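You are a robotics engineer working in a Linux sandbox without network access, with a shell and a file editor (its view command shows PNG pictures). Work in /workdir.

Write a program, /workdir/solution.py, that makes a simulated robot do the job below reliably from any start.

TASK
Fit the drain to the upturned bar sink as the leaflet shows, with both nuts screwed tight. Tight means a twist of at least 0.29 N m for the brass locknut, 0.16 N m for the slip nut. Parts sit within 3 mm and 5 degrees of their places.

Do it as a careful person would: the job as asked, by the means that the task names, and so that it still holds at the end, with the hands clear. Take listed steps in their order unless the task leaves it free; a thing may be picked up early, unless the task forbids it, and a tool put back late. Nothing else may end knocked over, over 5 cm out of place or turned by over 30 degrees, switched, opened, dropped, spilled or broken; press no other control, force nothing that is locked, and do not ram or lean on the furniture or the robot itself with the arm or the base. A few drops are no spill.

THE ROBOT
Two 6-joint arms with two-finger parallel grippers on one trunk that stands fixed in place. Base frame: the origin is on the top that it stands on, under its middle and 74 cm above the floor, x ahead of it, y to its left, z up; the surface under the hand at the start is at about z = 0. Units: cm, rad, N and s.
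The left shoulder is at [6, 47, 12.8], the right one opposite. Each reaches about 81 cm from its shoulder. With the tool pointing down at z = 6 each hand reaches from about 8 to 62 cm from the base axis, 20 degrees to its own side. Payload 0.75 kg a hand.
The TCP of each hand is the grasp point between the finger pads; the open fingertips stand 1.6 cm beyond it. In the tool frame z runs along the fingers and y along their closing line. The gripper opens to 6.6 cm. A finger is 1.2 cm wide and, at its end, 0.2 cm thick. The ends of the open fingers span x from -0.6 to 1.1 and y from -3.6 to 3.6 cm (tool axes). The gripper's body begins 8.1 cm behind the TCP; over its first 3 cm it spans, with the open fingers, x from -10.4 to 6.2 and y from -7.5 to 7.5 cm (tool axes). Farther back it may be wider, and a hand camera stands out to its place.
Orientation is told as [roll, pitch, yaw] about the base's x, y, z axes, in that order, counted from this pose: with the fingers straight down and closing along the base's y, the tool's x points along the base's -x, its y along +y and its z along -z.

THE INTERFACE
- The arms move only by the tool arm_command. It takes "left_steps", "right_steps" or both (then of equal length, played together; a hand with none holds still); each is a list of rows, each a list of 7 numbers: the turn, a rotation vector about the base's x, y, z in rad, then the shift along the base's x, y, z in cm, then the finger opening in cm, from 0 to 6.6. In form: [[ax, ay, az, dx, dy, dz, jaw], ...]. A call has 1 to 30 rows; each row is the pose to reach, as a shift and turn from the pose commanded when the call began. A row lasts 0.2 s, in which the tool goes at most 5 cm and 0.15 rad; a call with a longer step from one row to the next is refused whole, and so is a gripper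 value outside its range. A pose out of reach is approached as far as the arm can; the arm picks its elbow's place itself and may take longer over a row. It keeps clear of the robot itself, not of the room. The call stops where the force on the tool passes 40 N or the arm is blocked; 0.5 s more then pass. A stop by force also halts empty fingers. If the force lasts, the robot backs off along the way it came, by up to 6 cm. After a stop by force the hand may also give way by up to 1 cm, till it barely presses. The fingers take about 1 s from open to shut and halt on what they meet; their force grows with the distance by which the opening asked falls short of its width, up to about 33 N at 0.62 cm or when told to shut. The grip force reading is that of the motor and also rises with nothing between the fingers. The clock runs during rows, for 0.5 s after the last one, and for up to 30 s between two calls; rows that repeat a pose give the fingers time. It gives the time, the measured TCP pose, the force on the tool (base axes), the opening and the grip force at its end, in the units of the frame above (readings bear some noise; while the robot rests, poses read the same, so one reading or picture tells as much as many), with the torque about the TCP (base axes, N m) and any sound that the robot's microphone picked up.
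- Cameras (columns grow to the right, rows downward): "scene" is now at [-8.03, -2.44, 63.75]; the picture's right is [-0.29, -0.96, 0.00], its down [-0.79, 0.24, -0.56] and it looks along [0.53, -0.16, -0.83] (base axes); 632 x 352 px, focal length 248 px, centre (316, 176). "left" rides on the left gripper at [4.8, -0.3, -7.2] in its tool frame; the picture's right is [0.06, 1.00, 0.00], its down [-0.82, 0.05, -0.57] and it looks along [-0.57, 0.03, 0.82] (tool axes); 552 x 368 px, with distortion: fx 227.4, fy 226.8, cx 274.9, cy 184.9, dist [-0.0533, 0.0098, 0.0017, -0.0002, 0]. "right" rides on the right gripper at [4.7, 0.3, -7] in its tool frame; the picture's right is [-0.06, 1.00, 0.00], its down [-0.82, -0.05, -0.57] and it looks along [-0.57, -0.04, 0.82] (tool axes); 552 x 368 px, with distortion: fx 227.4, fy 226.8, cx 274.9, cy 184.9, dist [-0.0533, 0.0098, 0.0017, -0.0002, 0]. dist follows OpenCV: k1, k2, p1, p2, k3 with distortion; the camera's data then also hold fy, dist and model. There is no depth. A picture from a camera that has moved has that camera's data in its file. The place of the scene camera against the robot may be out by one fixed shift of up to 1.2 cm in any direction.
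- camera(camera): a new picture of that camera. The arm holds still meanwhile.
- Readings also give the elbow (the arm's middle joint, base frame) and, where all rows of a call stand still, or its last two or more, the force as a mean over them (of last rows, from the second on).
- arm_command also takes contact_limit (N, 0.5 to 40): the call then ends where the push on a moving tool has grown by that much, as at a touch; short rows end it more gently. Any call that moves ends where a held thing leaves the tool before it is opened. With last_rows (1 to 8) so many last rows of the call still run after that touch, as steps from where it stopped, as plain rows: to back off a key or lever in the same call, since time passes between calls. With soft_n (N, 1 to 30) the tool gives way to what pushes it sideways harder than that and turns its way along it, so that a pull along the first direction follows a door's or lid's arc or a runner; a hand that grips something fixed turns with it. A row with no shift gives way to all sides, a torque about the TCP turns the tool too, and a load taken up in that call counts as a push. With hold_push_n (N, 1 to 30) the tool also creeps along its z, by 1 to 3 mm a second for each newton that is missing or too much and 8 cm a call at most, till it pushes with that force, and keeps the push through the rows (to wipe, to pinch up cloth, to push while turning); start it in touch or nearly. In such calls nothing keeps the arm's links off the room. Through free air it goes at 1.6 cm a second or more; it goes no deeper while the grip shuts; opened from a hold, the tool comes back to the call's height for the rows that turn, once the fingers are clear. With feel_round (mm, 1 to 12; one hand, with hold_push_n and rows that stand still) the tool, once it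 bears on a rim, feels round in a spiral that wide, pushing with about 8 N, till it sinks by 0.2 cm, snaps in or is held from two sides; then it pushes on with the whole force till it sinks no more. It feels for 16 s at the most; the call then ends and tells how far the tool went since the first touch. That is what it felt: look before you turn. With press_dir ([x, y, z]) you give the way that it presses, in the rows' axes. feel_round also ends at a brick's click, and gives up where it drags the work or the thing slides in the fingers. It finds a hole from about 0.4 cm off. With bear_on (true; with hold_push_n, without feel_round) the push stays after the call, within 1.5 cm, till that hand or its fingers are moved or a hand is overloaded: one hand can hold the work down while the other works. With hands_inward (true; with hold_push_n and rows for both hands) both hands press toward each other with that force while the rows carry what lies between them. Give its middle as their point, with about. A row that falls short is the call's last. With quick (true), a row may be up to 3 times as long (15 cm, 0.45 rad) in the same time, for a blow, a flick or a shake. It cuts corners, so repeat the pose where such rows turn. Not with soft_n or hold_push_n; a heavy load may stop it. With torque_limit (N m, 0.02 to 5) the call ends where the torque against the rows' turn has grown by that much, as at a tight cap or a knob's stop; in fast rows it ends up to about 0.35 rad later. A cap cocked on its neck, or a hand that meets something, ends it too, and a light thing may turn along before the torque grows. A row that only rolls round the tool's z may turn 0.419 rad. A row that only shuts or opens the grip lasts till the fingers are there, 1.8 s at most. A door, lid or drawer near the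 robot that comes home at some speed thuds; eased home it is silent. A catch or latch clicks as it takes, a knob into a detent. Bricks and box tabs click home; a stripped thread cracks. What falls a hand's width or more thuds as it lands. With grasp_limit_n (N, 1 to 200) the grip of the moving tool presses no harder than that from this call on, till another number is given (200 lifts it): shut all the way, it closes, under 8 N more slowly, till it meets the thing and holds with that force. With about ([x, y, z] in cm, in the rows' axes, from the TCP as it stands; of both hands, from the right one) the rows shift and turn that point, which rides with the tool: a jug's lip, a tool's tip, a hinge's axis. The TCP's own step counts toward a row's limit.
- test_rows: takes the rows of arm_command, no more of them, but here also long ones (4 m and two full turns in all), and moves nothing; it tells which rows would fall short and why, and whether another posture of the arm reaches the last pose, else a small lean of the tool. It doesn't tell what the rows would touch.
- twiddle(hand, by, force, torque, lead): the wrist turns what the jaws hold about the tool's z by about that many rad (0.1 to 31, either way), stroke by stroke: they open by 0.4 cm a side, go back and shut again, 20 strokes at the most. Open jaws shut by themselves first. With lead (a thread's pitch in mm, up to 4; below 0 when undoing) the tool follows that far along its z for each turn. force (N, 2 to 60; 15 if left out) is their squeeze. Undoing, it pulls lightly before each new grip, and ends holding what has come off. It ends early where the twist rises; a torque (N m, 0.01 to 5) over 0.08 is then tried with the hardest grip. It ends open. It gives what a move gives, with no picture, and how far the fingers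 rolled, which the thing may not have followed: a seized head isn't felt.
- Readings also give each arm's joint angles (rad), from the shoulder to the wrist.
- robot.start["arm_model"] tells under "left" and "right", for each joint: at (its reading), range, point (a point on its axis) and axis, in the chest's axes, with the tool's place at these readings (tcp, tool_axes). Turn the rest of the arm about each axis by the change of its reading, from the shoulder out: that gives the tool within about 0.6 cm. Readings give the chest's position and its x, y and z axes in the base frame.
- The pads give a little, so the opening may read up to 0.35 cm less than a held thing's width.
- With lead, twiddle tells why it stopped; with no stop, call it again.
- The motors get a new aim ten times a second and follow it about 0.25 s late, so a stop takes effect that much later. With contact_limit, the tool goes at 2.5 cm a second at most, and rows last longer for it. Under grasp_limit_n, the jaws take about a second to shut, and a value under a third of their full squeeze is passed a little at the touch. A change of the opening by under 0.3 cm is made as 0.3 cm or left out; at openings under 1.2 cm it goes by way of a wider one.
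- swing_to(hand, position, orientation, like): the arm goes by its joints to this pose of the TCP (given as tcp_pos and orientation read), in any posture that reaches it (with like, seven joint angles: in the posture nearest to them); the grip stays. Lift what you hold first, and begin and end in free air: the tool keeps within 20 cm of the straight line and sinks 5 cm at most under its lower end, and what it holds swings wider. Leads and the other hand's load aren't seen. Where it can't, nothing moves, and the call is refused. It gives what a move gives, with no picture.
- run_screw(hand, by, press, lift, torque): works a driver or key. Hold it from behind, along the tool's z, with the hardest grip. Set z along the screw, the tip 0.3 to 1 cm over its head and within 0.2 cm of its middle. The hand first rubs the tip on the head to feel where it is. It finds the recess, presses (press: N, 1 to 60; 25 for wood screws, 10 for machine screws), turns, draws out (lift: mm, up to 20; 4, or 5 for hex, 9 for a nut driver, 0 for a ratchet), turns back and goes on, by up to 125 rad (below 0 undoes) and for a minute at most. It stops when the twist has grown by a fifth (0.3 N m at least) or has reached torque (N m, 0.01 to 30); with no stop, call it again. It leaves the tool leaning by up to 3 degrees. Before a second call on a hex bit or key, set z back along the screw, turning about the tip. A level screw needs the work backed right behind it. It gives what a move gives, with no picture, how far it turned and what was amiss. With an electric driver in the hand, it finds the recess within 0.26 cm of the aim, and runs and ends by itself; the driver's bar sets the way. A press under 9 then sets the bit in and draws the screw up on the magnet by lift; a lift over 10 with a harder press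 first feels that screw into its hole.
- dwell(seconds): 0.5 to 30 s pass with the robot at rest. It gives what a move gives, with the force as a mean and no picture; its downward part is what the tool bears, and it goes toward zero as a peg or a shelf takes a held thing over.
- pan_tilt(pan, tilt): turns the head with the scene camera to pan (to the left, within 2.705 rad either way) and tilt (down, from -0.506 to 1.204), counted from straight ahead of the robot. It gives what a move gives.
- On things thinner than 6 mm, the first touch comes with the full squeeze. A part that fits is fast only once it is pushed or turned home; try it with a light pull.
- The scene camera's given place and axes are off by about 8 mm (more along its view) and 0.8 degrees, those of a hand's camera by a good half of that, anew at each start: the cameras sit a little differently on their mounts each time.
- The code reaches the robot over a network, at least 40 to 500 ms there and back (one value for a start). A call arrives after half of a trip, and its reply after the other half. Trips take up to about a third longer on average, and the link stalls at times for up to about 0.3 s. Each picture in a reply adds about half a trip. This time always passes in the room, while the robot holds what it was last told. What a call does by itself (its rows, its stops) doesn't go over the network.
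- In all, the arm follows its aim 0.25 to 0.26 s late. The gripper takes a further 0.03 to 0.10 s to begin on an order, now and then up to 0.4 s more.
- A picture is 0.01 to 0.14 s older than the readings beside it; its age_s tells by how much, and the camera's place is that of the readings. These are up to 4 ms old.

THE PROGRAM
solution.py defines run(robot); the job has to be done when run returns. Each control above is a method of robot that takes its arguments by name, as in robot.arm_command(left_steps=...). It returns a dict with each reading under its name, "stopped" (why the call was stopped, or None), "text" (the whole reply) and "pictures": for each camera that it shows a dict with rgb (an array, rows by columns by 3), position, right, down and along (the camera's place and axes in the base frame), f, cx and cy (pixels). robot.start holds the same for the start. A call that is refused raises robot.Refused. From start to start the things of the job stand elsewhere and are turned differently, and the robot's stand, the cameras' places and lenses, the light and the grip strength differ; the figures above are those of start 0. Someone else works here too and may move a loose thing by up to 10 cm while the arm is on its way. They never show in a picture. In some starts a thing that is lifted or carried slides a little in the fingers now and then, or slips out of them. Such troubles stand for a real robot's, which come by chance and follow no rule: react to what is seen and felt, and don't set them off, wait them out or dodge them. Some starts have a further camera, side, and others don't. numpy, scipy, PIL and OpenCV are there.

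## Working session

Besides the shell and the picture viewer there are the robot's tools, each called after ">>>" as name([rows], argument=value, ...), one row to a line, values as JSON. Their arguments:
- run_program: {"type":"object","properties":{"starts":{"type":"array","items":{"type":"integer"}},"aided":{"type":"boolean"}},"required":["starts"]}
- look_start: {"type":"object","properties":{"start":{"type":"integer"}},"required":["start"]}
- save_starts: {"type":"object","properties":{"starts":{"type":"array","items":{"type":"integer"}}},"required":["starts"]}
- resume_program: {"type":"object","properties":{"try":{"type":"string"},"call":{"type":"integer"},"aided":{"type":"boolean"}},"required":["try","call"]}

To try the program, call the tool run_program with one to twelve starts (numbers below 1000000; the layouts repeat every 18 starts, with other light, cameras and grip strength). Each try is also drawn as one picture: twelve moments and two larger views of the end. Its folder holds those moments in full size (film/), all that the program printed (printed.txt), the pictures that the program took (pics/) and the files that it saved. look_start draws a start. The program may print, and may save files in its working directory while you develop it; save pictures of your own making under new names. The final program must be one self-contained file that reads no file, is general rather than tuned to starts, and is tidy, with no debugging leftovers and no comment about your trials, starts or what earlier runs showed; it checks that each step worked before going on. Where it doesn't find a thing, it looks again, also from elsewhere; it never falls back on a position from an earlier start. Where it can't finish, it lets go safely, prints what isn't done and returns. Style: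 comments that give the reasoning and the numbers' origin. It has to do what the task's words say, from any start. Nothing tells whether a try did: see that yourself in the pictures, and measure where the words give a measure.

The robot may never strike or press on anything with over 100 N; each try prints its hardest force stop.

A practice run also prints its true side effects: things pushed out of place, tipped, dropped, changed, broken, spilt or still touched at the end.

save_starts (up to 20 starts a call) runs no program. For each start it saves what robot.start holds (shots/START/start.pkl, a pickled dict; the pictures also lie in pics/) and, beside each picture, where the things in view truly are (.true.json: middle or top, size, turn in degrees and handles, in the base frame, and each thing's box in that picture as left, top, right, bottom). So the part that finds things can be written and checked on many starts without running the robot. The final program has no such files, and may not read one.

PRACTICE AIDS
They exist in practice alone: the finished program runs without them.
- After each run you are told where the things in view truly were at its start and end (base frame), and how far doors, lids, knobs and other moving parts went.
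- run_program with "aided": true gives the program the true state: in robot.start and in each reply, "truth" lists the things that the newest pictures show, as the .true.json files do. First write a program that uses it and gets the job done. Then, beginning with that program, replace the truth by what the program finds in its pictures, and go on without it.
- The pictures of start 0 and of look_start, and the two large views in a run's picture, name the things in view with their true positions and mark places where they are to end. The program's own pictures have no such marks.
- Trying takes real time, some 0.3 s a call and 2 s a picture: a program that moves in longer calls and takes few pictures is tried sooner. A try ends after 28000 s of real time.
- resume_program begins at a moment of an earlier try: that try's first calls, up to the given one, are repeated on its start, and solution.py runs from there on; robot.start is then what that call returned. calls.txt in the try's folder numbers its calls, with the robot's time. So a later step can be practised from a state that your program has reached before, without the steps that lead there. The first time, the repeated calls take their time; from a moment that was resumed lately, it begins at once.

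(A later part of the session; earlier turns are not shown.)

```bash
cd /workdir && sed -n '/\[c478 .*DROP/,/\[c540 /p' runs/024_start117/log.txt | sed -e 's/array//g; s/np.float64//g; s/  */ /g' | cut -c1-200 | head -50;  echo; sed -n '/\[c368 .*DROP/,/FAILED/p' runs/024_start123/log.txt | sed -e 's/array//g; s/np.float64//g; s/  */ /g' | cut -c1-200
```

```text
 [c478 1795s] DROP slip nut 7 from [34. 44. 23.] true ([26.8, 42.2, 0.8], 180) seen (([26.9, 42.2, 0.9]), 180) sink [28. -0. 20.]
 [c478 1795s] CHECKPOINT d11
 [c478 1795s] detour? inf 7.755
 [c478 1795s] plan slip nut [26.908 42.161 1.7 ] left -3.0 1.571 6.6 3.141
 [c480 1809s] ends [((0.7285714285714285), ([ 0.001, 0. , -1. ])), ((0.7043478260869566), ([-0.237, 0.165, 0.957]))]
 [c484 1817s] grip slip nut [ 0.001 -0.049 -0.037] [ 0.061 0.043 -0.088] 5.51 15.8
 truth c485 slip nut [26.7, 42.4, 5.8] 180
 [c486 1822s] held [ 0.087 0.022 -0.035 -0.001 -0.005] 0.634
 [c486 1822s] stopover 7.76 [24. 22. 1.65] 3.142 0.137
 truth c487 slip nut [24.1, 22.1, 21.4] 179
 truth c488 slip nut [24.3, 21.8, 6.4] 179
 [c489 1837s] held [ 0.013 0.006 -0.031 0.001 -0. ] 0.764
 truth c490 slip nut [24.0, 21.9, 0.8] 179
 [c493 1846s] MISHAP set down for a better grasp
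 [c493 1847s] detour? inf 9.195
 [c493 1847s] plan slip nut [24. 22. 1.65] left -3.1 -1.222 6.6 3.142
 [c495 1854s] ends [((0.7386934673366834), ([ 0.011, 0.005, -1. ])), ((0.711340206185567), ([ 0.091, -0.307, 0.947]))]
 [c502 1865s] grip slip nut [-0.091 -0.024 0.081] [-0.071 0.135 -0.04 ] 5.49 15.5
 truth c503 slip nut [24.0, 22.3, 5.5] 180
 [c504 1870s] held [ 0.055 0.024 -0.058 -0.009 0.008] 0.753
 [c504 1870s] stopover 8.014 [24. 22. 1.65] 3.142 0.05
 truth c505 slip nut [24.3, 21.7, 6.4] 179
 [c506 1879s] held [ 0.004 0.004 0.007 -0.003 0. ] 0.771
 truth c507 slip nut [24.1, 22.2, 0.8] 180
 [c512 1891s] MISHAP set down for a better grasp
 [c512 1892s] detour? inf 9.258
 [c512 1892s] plan slip nut [24. 22. 1.65] left -3.1 -2.793 6.6 3.142
 [c514 1900s] ends [((0.7461928934010152), ([ 0.013, 0.001, -1. ])), ((0.7226890756302521), ([-0.026, -0.186, 0.982]))]
 [c517 1907s] grip slip nut [-0.004 -0.003 -0.017] [-0.114 0.037 -0.197] 5.45 16.1
 truth c518 slip nut [24.1, 22.3, 5.6] 180
 [c519 1912s] held [ 0.027 0.022 -0.137 -0.006 0.005] 0.779
 [c519 1912s] stopover 8.069 [24. 22. 1.65] 3.142 0.047
 truth c520 slip nut [24.3, 21.7, 6.3] 179
 [c521 1922s] held [ 0.006 0.002 0.003 0.001 -0.001] 0.76
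 truth c522 slip nut [24.0, 22.1, 0.9] 180
 [c524 1929s] MISHAP set down for a better grasp
 [c524 1931s] detour? inf 9.289
 [c524 1931s] plan slip nut [24. 22. 1.65] left -3.1 -2.793 6.6 3.142
 [c526 1940s] ends [((0.7128205128205128), ([ 0.024, 0.005, -1. ])), ((0.6726190476190477), ([0.02 , 0.008, 1. ]))]
 [c534 1952s] grip slip nut [ 0.024 -0.069 -0.054] [-0.036 0.01 -0.104] 5.45 15.8
 truth c535 slip nut [24.0, 22.1, 5.6] 180
 [c536 1957s] held [ 0.006 0.016 -0.08 -0.015 0.005] 0.741
 [c536 1957s] stopover 8.052 [24. 22. 1.65] 3.142 0.049
 truth c537 slip nut [24.1, 21.5, 6.3] 179
 [c538 1965s] held [ 0.013 -0.002 -0.017 -0.007 0.003] 0.75
 truth c539 slip nut [24.0, 22.3, 0.9] 180
 [c544 1977s] MISHAP set down for a better grasp
 [c544 1979s] detour? inf 9.302
 [c544 1979s] plan slip nut [24. 22. 1.65] left -3.1 -2.967 6.6 3.142
 [c546 1986s] ends [((0.7688442211055276), ([ 0.012, 0.002, -1. ])), ((0.6833333333333333), ([-0.011, -0.19 , 0.982]))]

 [c368 1303s] DROP slip nut 11 from [19. 11. 26.] true ([11.2, 15.7, 0.8], 180) seen (([11.8, 15.4, 0.8]), 180) sink [33. 5. 20.]
 [c368 1303s] CHECKPOINT d8
 [c368 1304s] detour? inf 6.29
 [c368 1304s] plan slip nut [11.801 15.38 1.604] left 3.1 -1.222 6.6 3.14
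 [c370 1319s] ends [((0.6878306878306878), ([-0.003, -0.077, -0.997])), ((0.6320754716981132), ([0.066, 0.188, 0.98 ]))]
 [c374 1327s] grip slip nut [ 0.052 -0.023 0.09 ] [ 0.021 0.006 -0.041] 5.47 16.3
 truth c375 slip nut [11.1, 15.8, 5.8] 180
 [c376 1331s] held [ 0.045 0.024 -0.057 0.013 0.054] 0.57
 [c376 1331s] stopover 6.284 [12. 16. 1.65] 3.142 0.018
 truth c377 slip nut [11.7, 16.0, 9.6] 178
 truth c378 slip nut [11.7, 16.0, 6.5] 178
 [c379 1344s] held [ 0.021 -0.027 -0.08 -0.021 0.029] 0.804
 truth c380 slip nut [11.5, 16.3, 0.8] 180
 [c384 1352s] MISHAP set down for a better grasp
 [c384 1354s] detour? inf 6.291
 [c384 1354s] plan slip nut [12. 16. 1.65] left 3.1 -0.873 6.6 3.142
 [c387 1364s] ends [((0.7329842931937173), ([-0.014, -0.063, -0.998])), ((0.6713286713286714), ([-0.003, 0.053, 0.999]))]
 [c392 1372s] grip slip nut [ 0.041 -0.029 0. ] [-0.09 0.12 -0.011] 5.47 16.0
 truth c393 slip nut [11.4, 16.4, 5.7] 179
 [c394 1376s] held [ 0.017 -0.036 -0.169 -0.016 0.077] 0.682
 [c394 1376s] stopover 6.285 [12. 16. 1.65] 3.142 0.038
 truth c395 slip nut [11.5, 15.9, 7.4] 179
 truth c396 slip nut [11.5, 15.9, 6.3] 179
 [c397 1390s] held [-0.022 0.025 0.033 0.002 -0.006] 0.793
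 truth c398 slip nut [11.5, 16.4, 0.8] 180
 [c403 1400s] MISHAP set down for a better grasp
 [c403 1402s] detour? inf 6.291
 [c403 1402s] plan slip nut [12. 16. 1.65] left 3.1 -0.698 6.6 3.142
 [c406 1413s] ends [((0.7195767195767195), ([-0.013, -0.076, -0.997])), ((0.7019230769230769), ([-0.035, 0.184, 0.982]))]
 [c412 1423s] grip slip nut [-0.016 0.038 0.004] [-0.131 0.208 0. ] 5.47 12.5
 truth c413 slip nut [11.1, 16.2, 5.8] 179
 [c414 1427s] held [-0.082 0.022 -0.014 0.01 0.037] 0.584
 [c414 1427s] stopover 6.283 [12. 16. 1.65] 3.142 0.011
 truth c415 slip nut [11.8, 15.9, 0.8] 180
 [c415 1436s] STOPPED arm_command stopped in row 30 (left hand): the held thing left the tool; the commanded pose is now the measured one t: 883.2 | left_tcp_pos: [11.86, 16.26, 8.13] | left_orientati
 [c415 1436s] MISHAP the slip nut slipped out of the fingers
 [c418 1442s] aim left [ -0.674 1.64 -17.83 0.559 0.205 -1.306] [ 1.024 9.337 -7.745 6.026 0.983 1.78 ] [-4.62 -3.509 2.99 -0.796 0.856 -2.771]
 [c420 1451s] spot slip nut [(0.54, ([12. , 15.2, -0.3]), 3.08), (0.4, ([12.2, 15.5, 1.3]), 0.05), (0.27, ([20.9, 3.3, 4.6]), 1.59), (0.2, ([24.5, 16.5, 1.8]), 1.65)]
 [c422 1458s] spot slip nut [(0.45, ([12.3, 15.6, 0.8]), 3.14), (0.29, ([12.2, 16.1, 1.6]), 0.02), (0.09, ([14. , 16.1, 3.7]), 1.53), (0.06, ([14. , 16. , 3.1]), 1.59)]
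 [c422 1475s] identify [(0.69, 3.14, ([12.3, 15.6, 0.8]), True), (0.66, 0.11, ([12.4, 15.6, 1. ]), True), None, (0.65, 0.68, ([12.4, 15.3, -0.5]), np.False_), (0.69, 3.14, ([12.3, 15.6, 0.8]), True)]
 [c422 1475s] detour? inf 6.298
 [c422 1475s] plan slip nut [12.336 15.625 1.596] left -3.1 -0.873 6.6 3.14
 [c424 1491s] ends [((0.6896551724137931), ([ 0.008, 0.006, -1. ])), ((0.7522123893805309), ([0.115, 0.221, 0.969]))]
 [c424 1491s] MISHAP the slip nut does not lie as it seemed to
 [c424 1491s] detour? 4.451 3.752
 [c424 1491s] cost 4.451
 [c424 1491s] plan slip nut [12.252 15.308 -1.023] left -0.3 -3.142 6.6 0.251
 [c426 1502s] ends [((0.6938775510204082), ([0.114, 0.163, 0.98 ])), ((0.6954314720812182), ([ 0.004, -0.002, -1. ]))]
 [c426 1502s] MISHAP the slip nut does not lie as it seemed to
 [c426 1502s] detour? inf inf
 [c426 1502s] FAILED slip nut Trouble('no hand can take the slip nut where it lies')
```

```bash
cd /workdir && sed -n '/\[c239 .*DROP/,/\[c300 /p' runs/024_start115/log.txt | sed -e 's/array//g; s/np.float64//g; s/  */ /g' | cut -c1-230 | head -50; sed -n '/\[c566 .*DROP/,/RETAKEN/p' runs/024_start114/log.txt | sed -e 's/array//g; s/np.float64//g; s/  */ /g' | cut -c1-200
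```

```text
 [c239 1249s] DROP locknut 13 from [15. -6. 23.] true ([7.0, 2.3, 2.9], 76) seen (([6.6, 2.2, 2.9]), 76) sink [27. 10. 20.]
 [c239 1249s] CHECKPOINT d3
 [c239 1263s] detour? 9.265 13.106
 [c239 1263s] cost 9.265
 [c239 1263s] plan locknut [6.355 1.694 2.798] left 0.8 -0.873 6.6 1.332
 [c243 1299s] ends [((0.9085714285714286), ([0.425, 0.868, 0.257]))]
 [c251 1314s] STOPPED arm_command None t: 755.6 | left_tcp_pos: [4.5, 4.99, 6.55] | left_orientation: [-0.925, 0.138, 0.365] | left_contact_force: [0.3, 1.9, 2.3] | left_wrist_torque: [0.02, -0.02, -0.04] | left_opening: 6.58 | le
 [c251 1314s] miss [1. 1. 1.]
 [c252 1316s] MISHAP the fingers did not get down to the locknut
 [c252 1328s] detour? 10.265 13.105
 [c252 1328s] cost 10.265
 [c252 1328s] plan locknut [6.355 1.694 2.798] left 0.8 -0.873 6.6 1.332
 [c256 1349s] aim left [ 3.18 18.048 -46.762 10.183 14.224 -1.271] [ 5.641 9.993 -9.031 4.051 2.452 4.969] [-4.352 -3.896 -2.775 -2.741 0.166 6.237]
 [c259 1364s] ends [((0.9058823529411765), ([0.439, 0.855, 0.277]))]
 [c262 1372s] STOPPED arm_command None t: 798.0 | left_tcp_pos: [5.06, 4.29, 5.69] | left_orientation: [-0.897, 0.115, 0.367] | left_contact_force: [1.0, 2.0, 1.2] | left_wrist_torque: [-0.03, -0.08, 0.01] | left_opening: 6.58 | l
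 [c262 1372s] miss [1. 1. 1.]
 [c263 1374s] MISHAP the fingers did not get down to the locknut
 [c263 1387s] detour? 11.021 13.105
 [c263 1387s] cost 11.021
 [c263 1387s] plan locknut [6.355 1.694 2.798] left -0.8 2.094 6.6 1.332
 truth c264 brass locknut [7.0, 2.2, 2.9] 73
 [c267 1409s] aim left [ 5.305 12.768 -36.243 4.372 6.682 -5.119] [ 6.995 10.067 -8.269 0.955 2.798 6.51 ] [ 0.579 -0.418 0.468 1.256 0.174 -0.333]
 [c270 1424s] ends [((0.893491124260355), ([0.462, 0.837, 0.293]))]
 [c273 1433s] STOPPED arm_command None t: 840.8 | left_tcp_pos: [4.44, 3.58, 5.69] | left_orientation: [1.004, -0.021, -2.859] | left_contact_force: [0.1, 3.0, 0.2] | left_wrist_torque: [-0.04, -0.04, 0.02] | left_opening: 6.58 | 
 [c273 1433s] miss [1. 1. 1.]
 [c274 1434s] STOPPED arm_command None t: 841.8 | left_tcp_pos: [4.47, 3.57, 5.7] | left_orientation: [1.003, -0.023, -2.856] | left_contact_force: [0.6, 2.7, 0.7] | left_wrist_torque: [-0.06, -0.01, 0.01] | left_opening: 6.58 | l
 [c274 1434s] MISHAP the fingers did not get down to the locknut
 [c274 1440s] detour? 11.266 13.582
 [c274 1440s] cost 11.266
 [c274 1440s] plan locknut [6.355 1.694 2.798] left 0.8 -0.873 6.6 1.332
 [c275 1445s] STOPPED arm_command None t: 847.3 | left_tcp_pos: [4.45, 3.48, 5.74] | left_orientation: [1.003, -0.023, -2.856] | left_contact_force: [-0.4, 1.0, 0.3] | left_wrist_torque: [0.01, 0.02, 0.05] | left_opening: 6.58 | l
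 [c276 1448s] STOPPED arm_command None t: 848.7 | left_tcp_pos: [4.45, 3.48, 5.74] | left_orientation: [1.003, -0.023, -2.856] | left_contact_force: [-0.3, 1.5, 0.7] | left_wrist_torque: [0.0, 0.01, 0.03] | left_opening: 6.58 | le
 [c276 1448s] MISHAP the left arm was stopped on its way
 [c276 1453s] detour? 12.021 13.582
 [c276 1453s] cost 12.021
 [c276 1453s] plan locknut [6.355 1.694 2.798] left -0.8 2.094 6.6 1.332
 [c277 1458s] STOPPED arm_command None t: 854.3 | left_tcp_pos: [4.47, 3.45, 5.73] | left_orientation: [1.005, -0.022, -2.856] | left_contact_force: [0.5, 1.7, 1.3] | left_wrist_torque: [0.03, 0.02, 0.02] | left_opening: 6.58 | le
 [c278 1461s] STOPPED arm_command None t: 855.6 | left_tcp_pos: [4.47, 3.44, 5.73] | left_orientation: [1.005, -0.022, -2.856] | left_contact_force: [0.0, 0.7, 1.7] | left_wrist_torque: [0.0, -0.02, 0.03] | left_opening: 6.58 | le
 [c278 1461s] MISHAP the left arm was stopped on its way
 [c278 1465s] detour? 12.266 13.582
 [c278 1465s] cost 12.266
 [c278 1465s] plan locknut [6.355 1.694 2.798] left 0.8 -0.873 6.6 1.332
 [c279 1471s] STOPPED arm_command None t: 859.9 | left_tcp_pos: [4.48, 3.43, 5.72] | left_orientation: [1.005, -0.022, -2.856] | left_contact_force: [-0.5, 0.1, 1.8] | left_wrist_torque: [0.01, 0.02, 0.0] | left_opening: 6.58 | le
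 [c280 1474s] STOPPED arm_command None t: 861.2 | left_tcp_pos: [4.48, 3.43, 5.72] | left_orientation: [1.005, -0.022, -2.856] | left_contact_force: [0.1, 0.9, 0.1] | left_wrist_torque: [0.0, 0.01, 0.05] | left_opening: 6.58 | lef
 [c280 1474s] MISHAP the left arm was stopped on its way
 [c280 1483s] detour? 13.021 13.582
 [c280 1483s] cost 13.021
 [c280 1483s] plan locknut [6.355 1.694 2.798] left -0.8 2.094 6.6 1.332
 [c281 1487s] STOPPED arm_command None t: 865.7 | left_tcp_pos: [4.49, 3.41, 5.7] | left_orientation: [1.004, -0.023, -2.855] | left_contact_force: [0.3, 0.4, 0.1] | left_wrist_torque: [0.0, 0.05, 0.0] | left_opening: 6.58 | left_
 [c282 1489s] STOPPED arm_command None t: 866.9 | left_tcp_pos: [4.5, 3.41, 5.69] | left_orientation: [1.004, -0.023, -2.855] | left_contact_force: [-0.1, 0.1, 0.4] | left_wrist_torque: [0.03, -0.01, 0.07] | left_opening: 6.58 | l
 [c566 2173s] DROP pressure cup 15 from [33. -8. 23.] true ([24.3, -28.1, 2.6], 180) seen (([ 24.2, -28.6, 2.7]), 179) sink [28. -0. 20.]
 [c566 2173s] CHECKPOINT d11
 [c566 2174s] detour? inf 5.633
 [c566 2174s] plan pressure cup [ 24.245 -28.59 5.292] right 3.1 -2.618 6.6 3.126
 [c568 2186s] ends [((0.88), ([-0.001, -0.009, -1. ])), None]
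 truth c572 pressure cup [24.5, -27.9, 2.9] 173
 [c572 2196s] STOPPED arm_command stopped in row 12 (right hand): the force on the tool passed its limit at 46 N (the readings are from after the stop); the commanded pose is now the measured one t: 1
 [c572 2196s] miss [1. 1. 1.]
 truth c573 pressure cup [24.6, -27.9, 2.6] 180
 [c573 2198s] MISHAP the fingers did not get down to the pressure cup
 [c573 2199s] detour? inf 5.676
 [c573 2199s] plan pressure cup [ 24.245 -28.59 5.292] right -3.0 -1.92 6.6 3.126
 [c576 2205s] aim right [ -2.347 4.303 -15.428 3.654 1.686 -1.521] [ 4.394 8.453 -8.954 2.744 3.493 0.515] [-1.302 2.971 -3.099 2.886 1.814 -5.709]
 [c578 2214s] ends [((0.9183673469387755), ([-0.012, -0.004, -1. ])), None]
 [c586 2227s] STOPPED arm_command stopped in row 11 (right hand): the force on the tool passed its limit at 44 N (the readings are from after the stop); the commanded pose is now the measured one t: 1
 [c586 2227s] miss [1. 1. 1.]
 truth c587 pressure cup [23.0, -28.9, 9.1] 178
 [c587 2231s] MISHAP the fingers did not get down to the pressure cup
 [c587 2233s] detour? inf 5.738
 [c587 2233s] plan pressure cup [ 24.245 -28.59 5.292] right -3.0 -1.396 6.6 3.126
 truth c588 pressure cup [23.5, -28.1, 26.2] 171
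 [c590 2241s] aim right [ 0.282 2.647 -13.857 -0.963 1.484 -2.648] [ 5.218 9.196 -11.421 1.44 4.458 4.841] [-4.734 -0.329 1.316 0.782 -2.984 -1.563]
 truth c591 pressure cup [22.4, -27.9, 9.6] 178
 [c592 2251s] ends [None, None]
 [c592 2257s] spot pressure cup [(0.04, ([ 67.9, -32. , 2.4]), 0.01), (0.04, ([ 68.9, -39.5, 2.1]), 0.04), (0.03, ([ 34.6, -33.3, 3.5]), 2.13), (0.03, ([ 23.9, -17.9, 4.2]), 2.17)]
 [c592 2257s] MISHAP the pressure cup is not where it was
 truth c593 pressure cup [28.0, -37.8, 28.5] 163
 [c595 2280s] spot pressure cup [(0.18, ([ 1.8, -1.6, 4. ]), 0.01), (0.13, ([-2.7, 5.2, 4.1]), 0.02), (0.07, ([ 8.9, -54.9, 2.9]), 2.07), (0.06, ([39.2, -3.4, 5.9]), 2.13)]
 truth c596 pressure cup [26.8, -23.0, 29.6] 173
 truth c597 pressure cup [-5.7, -10.1, 15.8] 158
 [c598 2301s] spot pressure cup [(0.03, ([ 1.5, -0.4, 2.7]), 2.09), (0.03, ([0.2, 1.3, 2.1]), 2.11), (0.02, ([-0.6, -1.2, 4.6]), 2.12), (0.02, ([ 0.1, -2.1, 2.6]), 2.06)]
 [c598 2306s] identify [None, None, None, None, None]
 truth c599 pressure cup [27.4, -39.3, 31.3] 169
 truth c600 pressure cup [25.6, -38.4, 30.2] 163
 [c601 2330s] spot pressure cup [(0.13, ([39.1, 14.5, 2.8]), 2.1), (0.09, ([36.6, 13.2, 5.3]), 2.27), (0.07, ([ 67.5, -53.8, 5.3]), 2.17), (0.05, ([32.1, -3.6, 13.6]), 2.13)]
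 truth c602 pressure cup [30.2, -42.3, 32.2] 176
 [c604 2345s] spot pressure cup [(0.02, ([38.6, 14.5, 3. ]), 2.12), (0.01, ([37.9, 18.6, 4.6]), 2.1), (0.01, ([43.7, 12. , 1.1]), 3.07), (0.0, ([39.2, 11.5, 4.9]), 2.13)]
 [c604 2352s] identify [None, None, None, None, None]
 truth c606 pressure cup [27.1, -44.3, 25.9] 162
 [c607 2376s] spot pressure cup [(0.19, ([-2.5, 5. , 4.2]), 0.01), (0.17, ([ 2.3, -3.2, 5. ]), 0.02), (0.13, ([ 1.7, -1.9, 2.4]), 0.01), (0.08, ([ 23.6, -10.6, 14. ]), 2.13)]
 truth c608 pressure cup [30.1, -42.3, 32.3] 177
 [c610 2395s] spot pressure cup [(0.06, ([1.2, 3.2, 3.5]), 2.14), (0.05, ([0.2, 1.2, 3.7]), 2.09), (0.03, ([0.9, 1.6, 3.8]), 2.16), (0.03, ([-0.7, 1.2, 4. ]), 0.02)]
 [c610 2398s] identify [None, None, None, None, None]
 truth c612 pressure cup [29.5, -24.4, 28.4] 177
 [c613 2420s] spot pressure cup [(0.15, ([-3.1, 3.8, 3. ]), 0.01), (0.12, ([13.3, -5.2, 6. ]), 2.11), (0.12, ([31.7, 20.9, 6.3]), 2.04), (0.11, ([33. , 27.1, 1.1]), 3.04)]
 truth c614 pressure cup [30.5, -42.2, 32.5] 178
 [c616 2436s] spot pressure cup [(0.07, ([ 0.6, -0.6, 2.8]), 2.14), (0.04, ([0.1, 0.4, 1.5]), 0.02), (0.04, ([-0.6, 0.7, 3.6]), 2.09), (0.03, ([-0.7, 1.4, 2.8]), 2.14)]
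 [c616 2440s] identify [None, None, None, None, None]
 truth c618 pressure cup [17.5, -20.9, 27.8] 177
 [c619 2463s] spot pressure cup [(0.11, ([23.2, 13.4, 5.9]), 2.23), (0.09, ([24.4, 17.1, 4.1]), 2.28), (0.07, ([23.9, 20.6, 3.4]), 3.05), (0.06, ([28.9, 14.2, 6. ]), 2.1)]
 truth c620 pressure cup [26.6, -41.3, 30.5] 178
 [c621 2480s] spot pressure cup [(0.05, ([ 55.5, -54.6, 4.2]), 2.16), (0.03, ([34.4, -8.9, 12.8]), 3.12), (0.03, ([ 44.2, -12. , 3.9]), 2.14), (0.03, ([ 32.7, -15.9, 4.2]), 2.14)]
 truth c622 pressure cup [26.9, -42.5, 26.7] 178
 [c623 2493s] spot pressure cup [(0.05, ([ -6.9, -55.4, 1.9]), 3.09), (0.05, ([ 66.8, -44.8, 5.5]), 2.06), (0.04, ([ 2.7, -50.7, 5.2]), 2.1), (0.04, ([ 70.3, -44.2, 2.9]), 2.1)]
 truth c624 pressure cup [37.4, -35.5, 29.2] 171
 [c625 2506s] spot pressure cup [(0.06, ([59.8, 12.3, 3.9]), 2.22), (0.05, ([70.5, 12.1, 2. ]), 2.11), (0.03, ([72.8, 12.2, 2.8]), 2.06), (0.03, ([56. , 7.9, 2.9]), 2.16)]
 truth c626 pressure cup [30.4, -42.2, 31.9] 177
 [c628 2522s] spot pressure cup [(0.09, ([54.4, 15.9, 2.2]), 0.04), (0.06, ([ 21.6, -12.8, 2.3]), 2.03), (0.06, ([ 35.1, -15.8, 2.8]), 2.12), (0.05, ([24.8, 8.9, 13.9]), 2.13)]
 truth c630 pressure cup [27.7, -12.1, 31.0] 163
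 [c631 2542s] spot pressure cup [(0.08, ([36.6, 12.9, 2.4]), 2.14), (0.05, ([45.2, 7.3, 2.5]), 2.26), (0.04, ([61.1, 9.5, 1.3]), 2.92), (0.04, ([59.9, 17. , 5.1]), 2.13)]
 truth c632 pressure cup [41.1, -15.6, 30.3] 171
 [c633 2554s] spot pressure cup [(0.08, ([25.3, 12.9, 4.8]), 1.92), (0.06, ([35.3, 19.7, 2.7]), 2.1), (0.06, ([23.6, 17.3, 3.1]), 2.05), (0.03, ([35.8, 18.3, 6.6]), 2.04)]
 truth c634 pressure cup [30.7, -42.1, 32.2] 178
 [c636 2569s] spot pressure cup [(0.15, ([-1.2, 0.2, 3. ]), 2.13), (0.09, ([1.3, 0.7, 6. ]), 0.05), (0.08, ([1.3, 1.1, 5.1]), 2.1), (0.06, ([-6.1, -3.4, 2.1]), 3.1)]
 truth c637 pressure cup [35.0, -33.4, 3.8] 122
 [c639 2583s] spot pressure cup [(0.06, ([ 0.4, -1.6, 3.3]), 2.11), (0.05, ([0. , 1. , 3.6]), 2.11), (0.05, ([ 1. , -0.4, 4.1]), 0.04), (0.04, ([-0.8, 0.8, 4.1]), 2.12)]
 [c639 2587s] identify [None, None, None, None, None]
 [c642 2602s] spot pressure cup [(0.2, ([ 34. , -33.8, 3.7]), 2.12), (0.13, ([ 34.5, -35.9, 2.2]), 2.17), (0.07, ([ 35.3, -13.5, 5. ]), 2.14), (0.06, ([ 35. , -14.7, 2.7]), 2.05)]
 [c645 2611s] spot pressure cup [(0.14, ([ 34.9, -34.3, 3.4]), 2.12), (0.03, ([ 37.3, -36. , 2.8]), 2.14), (0.02, ([ 36.5, -34.4, 2.1]), 2.16), (0.02, ([ 36.8, -34.2, 5.2]), 2.15)]
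 [c645 2615s] identify [(0.93, 2.12, ([ 34.8, -34.3, 3.5]), True), None, None, None, None]
 [c645 2617s] detour? 7.808 7.648
 [c645 2617s] cost 7.808
 [c645 2617s] plan pressure cup [ 35.91 -32.045 5.005] right -1.3 -3.142 6.6 2.118
 [c647 2629s] ends [((0.7422680412371134), ([-0.38 , -0.77 , -0.512])), None]
 [c652 2639s] grip pressure cup [ 0.009 0.021 -0.055] [ 0.153 -0.009 -0.015] 5.54 18.1
 truth c653 pressure cup [34.8, -33.5, 14.5] 121
 [c654 2646s] held [ 0.105 -0. -0.215 -0.028 0.002] 0.902
 [c654 2646s] RETAKEN pressure cup ([34.8, -33.5, 14.5], 121) 120.373
```

```bash
cd /workdir; wc -l src/*.py; cat dev/mk.sh; cat dev/ed.py; cat dev/final.py
```

```text
   321 src/a_arm.py
   491 src/b_see.py
   158 src/c_world.py
   247 src/d_room.py
   304 src/e_cell.py
   400 src/f_job.py
    19 src/g_run.py
  1940 total
#!/bin/bash
cd /workdir; cat src/[a-f]_*.py dev/hooks.py $1 > solution.py; python3 -c "import ast;ast.parse(open('solution.py').read())"
def edit(p,*pairs):
    p='/workdir/'+p; s=open(p).read()
    for a,b in pairs:
        if isinstance(a,tuple):
            i=s.index(a[0]); j=s.index(a[1],i) if a[1] else len(s); s=s[:i]+b+s[j:]
        else:
            assert s.count(a)==1,(p,a,s.count(a)); s=s.replace(a,b)
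    open(p,'w').write(s)
# builds the stripped, self-contained program
import glob,ast,re,sys,builtins
src=''.join(open(f).read() for f in sorted(glob.glob('/workdir/src/[a-g]_*.py')))
lines=[l for l in src.split('\n') if not re.match(r'\s*(note|debug_view)\(',l)]
text='\n'.join(lines)
tree=ast.parse(text)
assert 'note(' not in text and 'debug_view' not in text
out=sys.argv[1] if len(sys.argv)>1 else '/workdir/solution.py'
open(out,'w').write(text)
names=[n.id for n in ast.walk(tree) if isinstance(n,ast.Name) and isinstance(n.ctx,ast.Load)]+[n.attr for n in ast.walk(tree) if isinstance(n,ast.Attribute) and isinstance(n.ctx,ast.Load)]
defs=[n.name for n in ast.walk(tree) if isinstance(n,(ast.FunctionDef,ast.ClassDef))]+[n.id for n in ast.walk(tree) if isinstance(n,ast.Name) and isinstance(n.ctx,ast.Store)]+[n.attr for n in ast.walk(tree) if isinstance(n,ast.Attribute) and isinstance(n.ctx,ast.Store)]
print('unused',sorted({d for d in defs if d not in names and not d.startswith('_')}))
args=[a.arg for n in ast.walk(tree) if isinstance(n,ast.arguments) for a in n.args+n.kwonlyargs+[x for x in (n.vararg,n.kwarg) if x]]
imps=[a.asname or a.name for n in ast.walk(tree) if isinstance(n,(ast.Import,ast.ImportFrom)) for a in n.names]+[n.name for n in ast.walk(tree) if isinstance(n,ast.ExceptHandler)]
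print('undefined',sorted({n.id for n in ast.walk(tree) if isinstance(n,ast.Name) and n.id not in defs+args+imps+dir(builtins)}))
print('lines',len(lines),'long',[(i+1,len(l)) for i,l in enumerate(lines) if len(l)>125])
```

```bash
cd /workdir; cat src/a_arm.py
```

```text
"""Fit the drain to the upturned bar sink, in the order that the leaflet shows.

The arms' readings are degrees and centimetres off, and the fits leave about a
millimetre.  So every picture of the hand cameras serves two ends: it finds the
parts, which are all bodies of revolution of known outline, and it calibrates
the arm that took it.  Units: cm, rad, N.  Poses are 4 x 4 matrices.
"""
from collections import Counter
from functools import partial

import cv2
import numpy as np
from scipy.linalg import block_diag
from scipy.spatial.transform import Rotation

X, Y, Z = np.eye(3)


class Trouble(Exception):
    """A step that cannot be finished; the text says why."""


class Mishap(Trouble):
    """A step that went wrong in a way that another go may put right."""


# --------------------------------------------------------------------- poses

def spin(vector):
    return cv2.Rodrigues(np.asarray(vector, float))[0]


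def spin_of(matrix):
    return Rotation.from_matrix(matrix).as_rotvec()


def pose(turn=np.eye(3), place=(0, 0, 0)):
    result = np.eye(4)
    result[:3, :3], result[:3, 3] = turn, place
    return result


def moved(start, shift):
    return pose(start[:3, :3], start[:3, 3] + shift)


def inverse(frame):
    return pose(frame[:3, :3].T, -frame[:3, :3].T @ frame[:3, 3])


def carry(frame, points):
    return np.asarray(points) @ frame[:3, :3].T + frame[:3, 3]


def between(first, last, share):
    turn = spin(share * spin_of(last[:3, :3] @ first[:3, :3].T))
    return pose(turn @ first[:3, :3], first[:3, 3] + share * (last[:3, 3] - first[:3, 3]))


def length(vector):
    return np.linalg.norm(vector, axis=-1)


def tilt(frame):
    return np.arccos(np.clip(frame[2, 2], -1, 1))


def tipped(azimuth, angle):
    return spin(Z * azimuth) @ spin(Y * angle)


def heading(azimuth, lean=0.0):
    """Tool axes with the fingers down, leaning towards the azimuth about their closing line."""
    return tipped(azimuth, np.pi - lean)


# ----------------------------------------------------------------------- arm

OPEN = 6.6
# Links and joint ranges as robot.start["arm_model"] has them, with the arm straight up.
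LINKS = np.array([[0, 0, 0], [5.95, 0, 30], [0, 0, 30], [0, 0, 0], [0, 0, 0], [0, 0, 19.98]])
JOINT_AXES = np.array([Z, Y, Y, Z, Y, Z])
LOWEST = np.array([-3.05, -1.81, 0.22, -3.05, -1.83, -3.05])
HIGHEST = np.array([3.05, 1.22, 3.10, 3.05, 2.19, 3.05])
# A joint comes to rest anywhere within this band of its aim (dry friction, rad) ...
FRICTION = np.array([7, 14, 13, 3, 6, 7]) * 1e-3
# ... and the band's middle hangs below the aim by this much per cm of the weight's lever.
SAG = np.array([0, 0.33, 0.33, 0.5, 0.5, 0]) * 1e-3
# A joint's miss below this shifts the tool by about half a millimetre, and is let be.
NEAR_ENOUGH = np.array([1, 1.5, 2, 3, 3, 3]) * 1e-3
# What is unknown about an arm, with its likely size.
OFFSET, FLEX, STAND, TIP, CAM_TURN, CAM_SHIFT = (
    slice(0, 6), slice(6, 12), slice(12, 15), slice(15, 18), slice(18, 21), slice(21, 24))
DOUBT = np.r_[0.02, 0.03, 0.03, 0.05, 0.05, 0.05,  1e-7, 1e-4, 1e-4, 3e-4, 3e-4, 1e-7,
              [0.7] * 3, 0.005, 0.005, 1e-6, [0.007] * 3, [0.45] * 3]


class Arm:
    """One arm: its calibration, and moves that are given as true poses of the TCP."""

    def __init__(self, robot, side):
        self.robot, self.side = robot, side
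        self.shoulder = np.array([6, 47 if side == "left" else -47, 12.8])
        self.error = np.zeros(len(DOUBT))
        self.jaw = OPEN
        self.drag = np.array([-FRICTION, FRICTION])
        self.table_tone = (0.25, 0.25, 4.6)
        self.reply = robot.start
        self.told_mounts = [inverse(self.read_pose()) @ told_pose(robot.start["pictures"][side])]
        self.aim, self.sure = self.aim_for(self.angles), False

    def chain(self, angles):
        """The tool's pose at these angles, and each joint's place and axis."""
        turn, place, places, axes = np.eye(3), self.shoulder, [], []
        for angle, axis, link in zip(angles, JOINT_AXES, LINKS):
            places.append(place)
            axes.append(turn @ axis)
            turn = turn @ spin(axis * angle)
            place = place + turn @ link
        return pose(turn, place), np.array(places), np.array(axes)

    def unchain(self, tool):
        """The angles for a pose, elbow up; beyond reach the arm comes out straight."""
        wrist = carry(tool, -LINKS[5]) - self.shoulder
        upper, fore = length(LINKS[1]), length(LINKS[2])
        crank = np.arctan2(LINKS[1, 0], LINKS[1, 2])
        bend = np.arccos(np.clip((wrist @ wrist - upper**2 - fore**2) / (2 * upper * fore), -1, 1))
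        swing = np.arctan2(wrist[1], wrist[0])
        lift = np.arctan2(length(wrist[:2]), wrist[2]) - crank - np.arctan2(
            fore * np.sin(bend), upper + fore * np.cos(bend))
        rest = (spin(Z * swing) @ spin(Y * (lift + bend + crank))).T @ tool[:3, :3]
        return np.array([swing, lift, bend + crank, np.arctan2(rest[1, 2], rest[0, 2]),
                         np.arccos(np.clip(rest[2, 2], -1, 1)), np.arctan2(rest[2, 1], -rest[2, 0])])

    def levers(self, angles):
        """The weight's lever about each joint: the hand, and half as much at the elbow."""
        tool, places, axes = self.chain(angles)
        result = (np.cross(Z, carry(tool, -14 * Z) - places) * axes).sum(1)
        result[1] += 0.5 * np.cross(Z, places[2] - places[1]) @ axes[1]
        return result

    def stand(self):
        return pose(spin(self.error[TIP]), self.shoulder + self.error[STAND]) @ pose(place=-self.shoulder)

    def true_angles(self, angles):
        return angles + self.error[OFFSET] + self.error[FLEX] * self.levers(angles)

    def tool_at(self, angles):
        return self.stand() @ self.chain(self.true_angles(angles))[0]

    def angles_for(self, tool):
        """What the joints read when the tool truly has this pose."""
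        angles = self.unchain(inverse(self.stand()) @ tool) - self.error[OFFSET]
        return angles - self.error[FLEX] * self.levers(angles)

    def ease(self, tool):
        """How freely the arm moves at a pose: the elbow's bend (rad), or less near a joint's end.

        A straight wrist, or one over the shoulder, counts as an end too: joints whirl there.
        So does an upper arm that leans out sideways past the arm's own foot: a wall may be there.
        """
        true = self.unchain(inverse(self.stand()) @ tool)
        angles = true - self.error[OFFSET]
        wrist = length((carry(tool, -LINKS[5]) - self.shoulder)[:2])
        outward = LINKS[1, 2] * np.sin(true[1]) * np.sin(true[0]) * np.sign(self.shoulder[1])
        return min(min(true[2], angles[2]) - LOWEST[2], 2.5 * (HIGHEST - angles).min(), 1.5 * (angles[4] - 0.1),
                   2.5 * np.delete(angles - LOWEST, 2).min(), wrist / 10 - 0.7, 1 - outward / 10)

    @property
    def mount(self):
        return remount(self.told_mounts[0], np.r_[self.error[CAM_TURN], self.error[CAM_SHIFT]])

    def reading(self, name):
        return np.array(self.reply[f"{self.side}_{name}"], float)

    def read_pose(self):
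        turn = Rotation.from_euler("xyz", self.reading("orientation")).as_matrix()
        return pose(turn @ heading(0), self.reading("tcp_pos"))

    @property
    def angles(self):
        return self.unchain(self.read_pose())

    @property
    def tool(self):
        return self.tool_at(self.angles)

    def aim_for(self, angles):
        return self.chain(angles - SAG * self.levers(angles))[0]

    def find_aim(self):
        """Rows count from the commanded pose, which no reading gives, and which a stop shifts.

        In free air, come to it from both sides: friction's misses cancel in the mean.
        """
        middle, swing, rests = self.aimed, 3 * FRICTION * [1, 1, -1, 1, 1, 1], []
        for sense in (1, -1):
            if not self.play([middle + sense * share * swing for share in (0.5, 1, 1, 0.6, 0.25, 0)]):
                return
            rests.append(self.angles)
        note("aim", self.side, (np.mean(rests, 0) - middle) * 1e3, (rests[0] - rests[1]) * 500, self.drag.mean(0) * 1e3)
        self.aim, self.sure = self.aim_for(np.mean(rests, 0)), True
        self.drag -= self.drag.mean(0)

    def rows(self, path):
        return [[*map(float, spin_of(aim[:3, :3] @ self.aim[:3, :3].T)),
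                 *map(float, aim[:3, 3] - self.aim[:3, 3]), float(self.jaw)]
                for aim in map(self.aim_for, path)]

    def command(self, rows, **options):
        self.reply = self.robot.arm_command(**{self.side + "_steps": rows}, **options)
        if self.reply["stopped"] or "out of reach" in self.reply["text"]:
            # The robot then takes the pose that it has reached for its command.
            self.aim, self.sure = self.read_pose(), False
            return False
        return True

    def play(self, path, finer=True):
        """Run through joint angles, one set a row.  Tells whether the arm got through."""
        for first in range(0, len(path), 30):
            part = path[first:first + 30]
            try:
                if not self.command(self.rows(part)):
                    return False
            except self.robot.Refused:
                if not finer:
                    raise
                rest = [self.aimed, *path[first:]]
                return self.play([a + (b - a) * k / 3 for a, b in zip(rest, rest[1:]) for k in (1, 2, 3)], False)
            self.aim = self.aim_for(part[-1])
        return True

    @property
    def aimed(self):
        """The angles round which the arm rests under its present aim."""
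        angles = self.unchain(self.aim)
        return angles + SAG * self.levers(angles + SAG * self.levers(angles))

    def line(self, first, last):
        """Joint angles on the way from pose to pose, finely spaced.

        Where the arm swings, the wrist goes in an arc round the shoulder, since a straight line
        past it would throw the elbow out; it rolls the way round that its range allows.
        """
        change = self.angles_for(last) - self.angles_for(first)
        yaw, shares = change[0] - change[5], np.linspace(0, 1, 25)
        unrolled = pose(spin(-Z * yaw) @ last[:3, :3], last[:3, 3])
        tools = [between(first, unrolled, share) for share in shares]
        tools = [pose(spin(Z * yaw * share) @ tool[:3, :3], tool[:3, 3]) for tool, share in zip(tools, shares)]
        if abs(yaw) + abs(change[0]) > 0.3:
            wrists = [(carry(tool, -LINKS[5]) - self.shoulder) * [1, 1, 0] for tool in tools]
            growth = length(wrists[-1]) / length(wrists[0]) - 1
            swing = np.arctan2(*wrists[-1][1::-1]) - np.arctan2(*wrists[0][1::-1])
            tools = [moved(tool, spin(Z * swing * share) @ wrists[0] * (1 + growth * share) - wrist)
                     for tool, wrist, share in zip(tools, wrists, shares)]
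        return [self.angles_for(tool) for tool in tools]

    def go(self, *stops, stride=3.5):
        """Go through poses in free air, in rows that start and end gently and keep a row's limits."""
        stops = (self.tool_at(self.aimed),) + stops
        path = []
        for first, last in zip(stops, stops[1:]):
            fine = np.array(self.line(first, last))
            tools = [self.chain(angles)[0] for angles in fine]
            rows = np.cumsum([0] + [max(length(b[:3, 3] - a[:3, 3]) / stride, 1e-4,
                                        length(spin_of(b[:3, :3] @ a[:3, :3].T)) / 0.125) for a, b in zip(tools, tools[1:])])
            speed = np.r_[0.35, 0.7, np.ones(max(int(rows[-1]) - 1, 0)), 0.7, 0.35] if rows[-1] > 0.5 else [1]
            if rows[-1] > 0.01:
                marks = rows[-1] * np.cumsum(speed) / np.sum(speed)
                path += list(np.transpose([np.interp(marks, rows, joint) for joint in fine.T]))
        return self.play(path)

    def nudge(self, tool, stride=0.6):
        """Go straight to a pose close by, with each joint's aim ahead by what its friction swallows."""
        now, first = self.angles, self.tool
        way = self.angles_for(tool) - now
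        lag, sense, forward = self.aimed - now, np.sign(way), (way > 0).astype(int)
        drag = sense * self.drag[forward, range(6)]
        # A joint that is still behind keeps its lead, so it is pushed harder with each go, within a bound.
        lead = sense * np.clip(sense * lag, drag - 0.15 * FRICTION, drag + 1.5 * FRICTION)
        count = 1 + int(np.ceil(max(length(tool[:3, 3] - first[:3, 3]) / stride, np.abs(way).max() / 0.1)))
        moving = np.abs(way) > NEAR_ENOUGH
        through = self.play([np.where(moving, self.angles_for(between(first, tool, share)) + lead, now + lag)
                             for share in np.arange(1, count + 1) / count])
        slid = moving & (sense * (self.angles - now) > np.maximum(3e-3, 0.6 * np.abs(way)))
        if through:
            met = sense * np.clip(sense * (self.aimed - self.angles), -0.5 * FRICTION, 2.5 * FRICTION)
            self.drag[forward, range(6)] += 0.5 * slid * (met - sense * drag)
        return through

    def settle(self, tool, sideways=0.07, upward=0.15, goes=6):
        """Nudge until the TCP is at a pose within these cm.  Gives what it still misses by."""
        for _ in range(goes):
            miss = self.tool[:3, 3] - tool[:3, 3]
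            turn = length(spin_of(self.tool[:3, :3] @ tool[:3, :3].T))
            if length(miss[:2]) < sideways and abs(miss[2]) < upward and turn < 0.015 or not self.nudge(tool):
                break
        return self.tool[:3, 3] - tool[:3, 3]

    def centred(self, tool):
        """The angles to aim at so that friction leaves the arm nearest to a pose, whichever way it comes."""
        return self.angles_for(tool) + self.drag.mean(0)

    def set_jaw(self, opening, force=200):
        """Open or shut the fingers where the hand stands."""
        self.jaw = opening
        self.command([[0] * 6 + [float(opening)]] * 2, grasp_limit_n=force)


def squared_up(frame):
    left, _, right = np.linalg.svd(frame[:3, :3])
    return pose(left @ right, frame[:3, 3])


def told_pose(picture):
    """Where the robot believes the camera of a picture to be."""
    return squared_up(pose(np.c_[picture["right"], picture["down"], picture["along"]], picture["position"]))


def remount(mount, change):
    return pose(spin(change[:3]) @ mount[:3, :3], mount[:3, 3] + change[3:])
```

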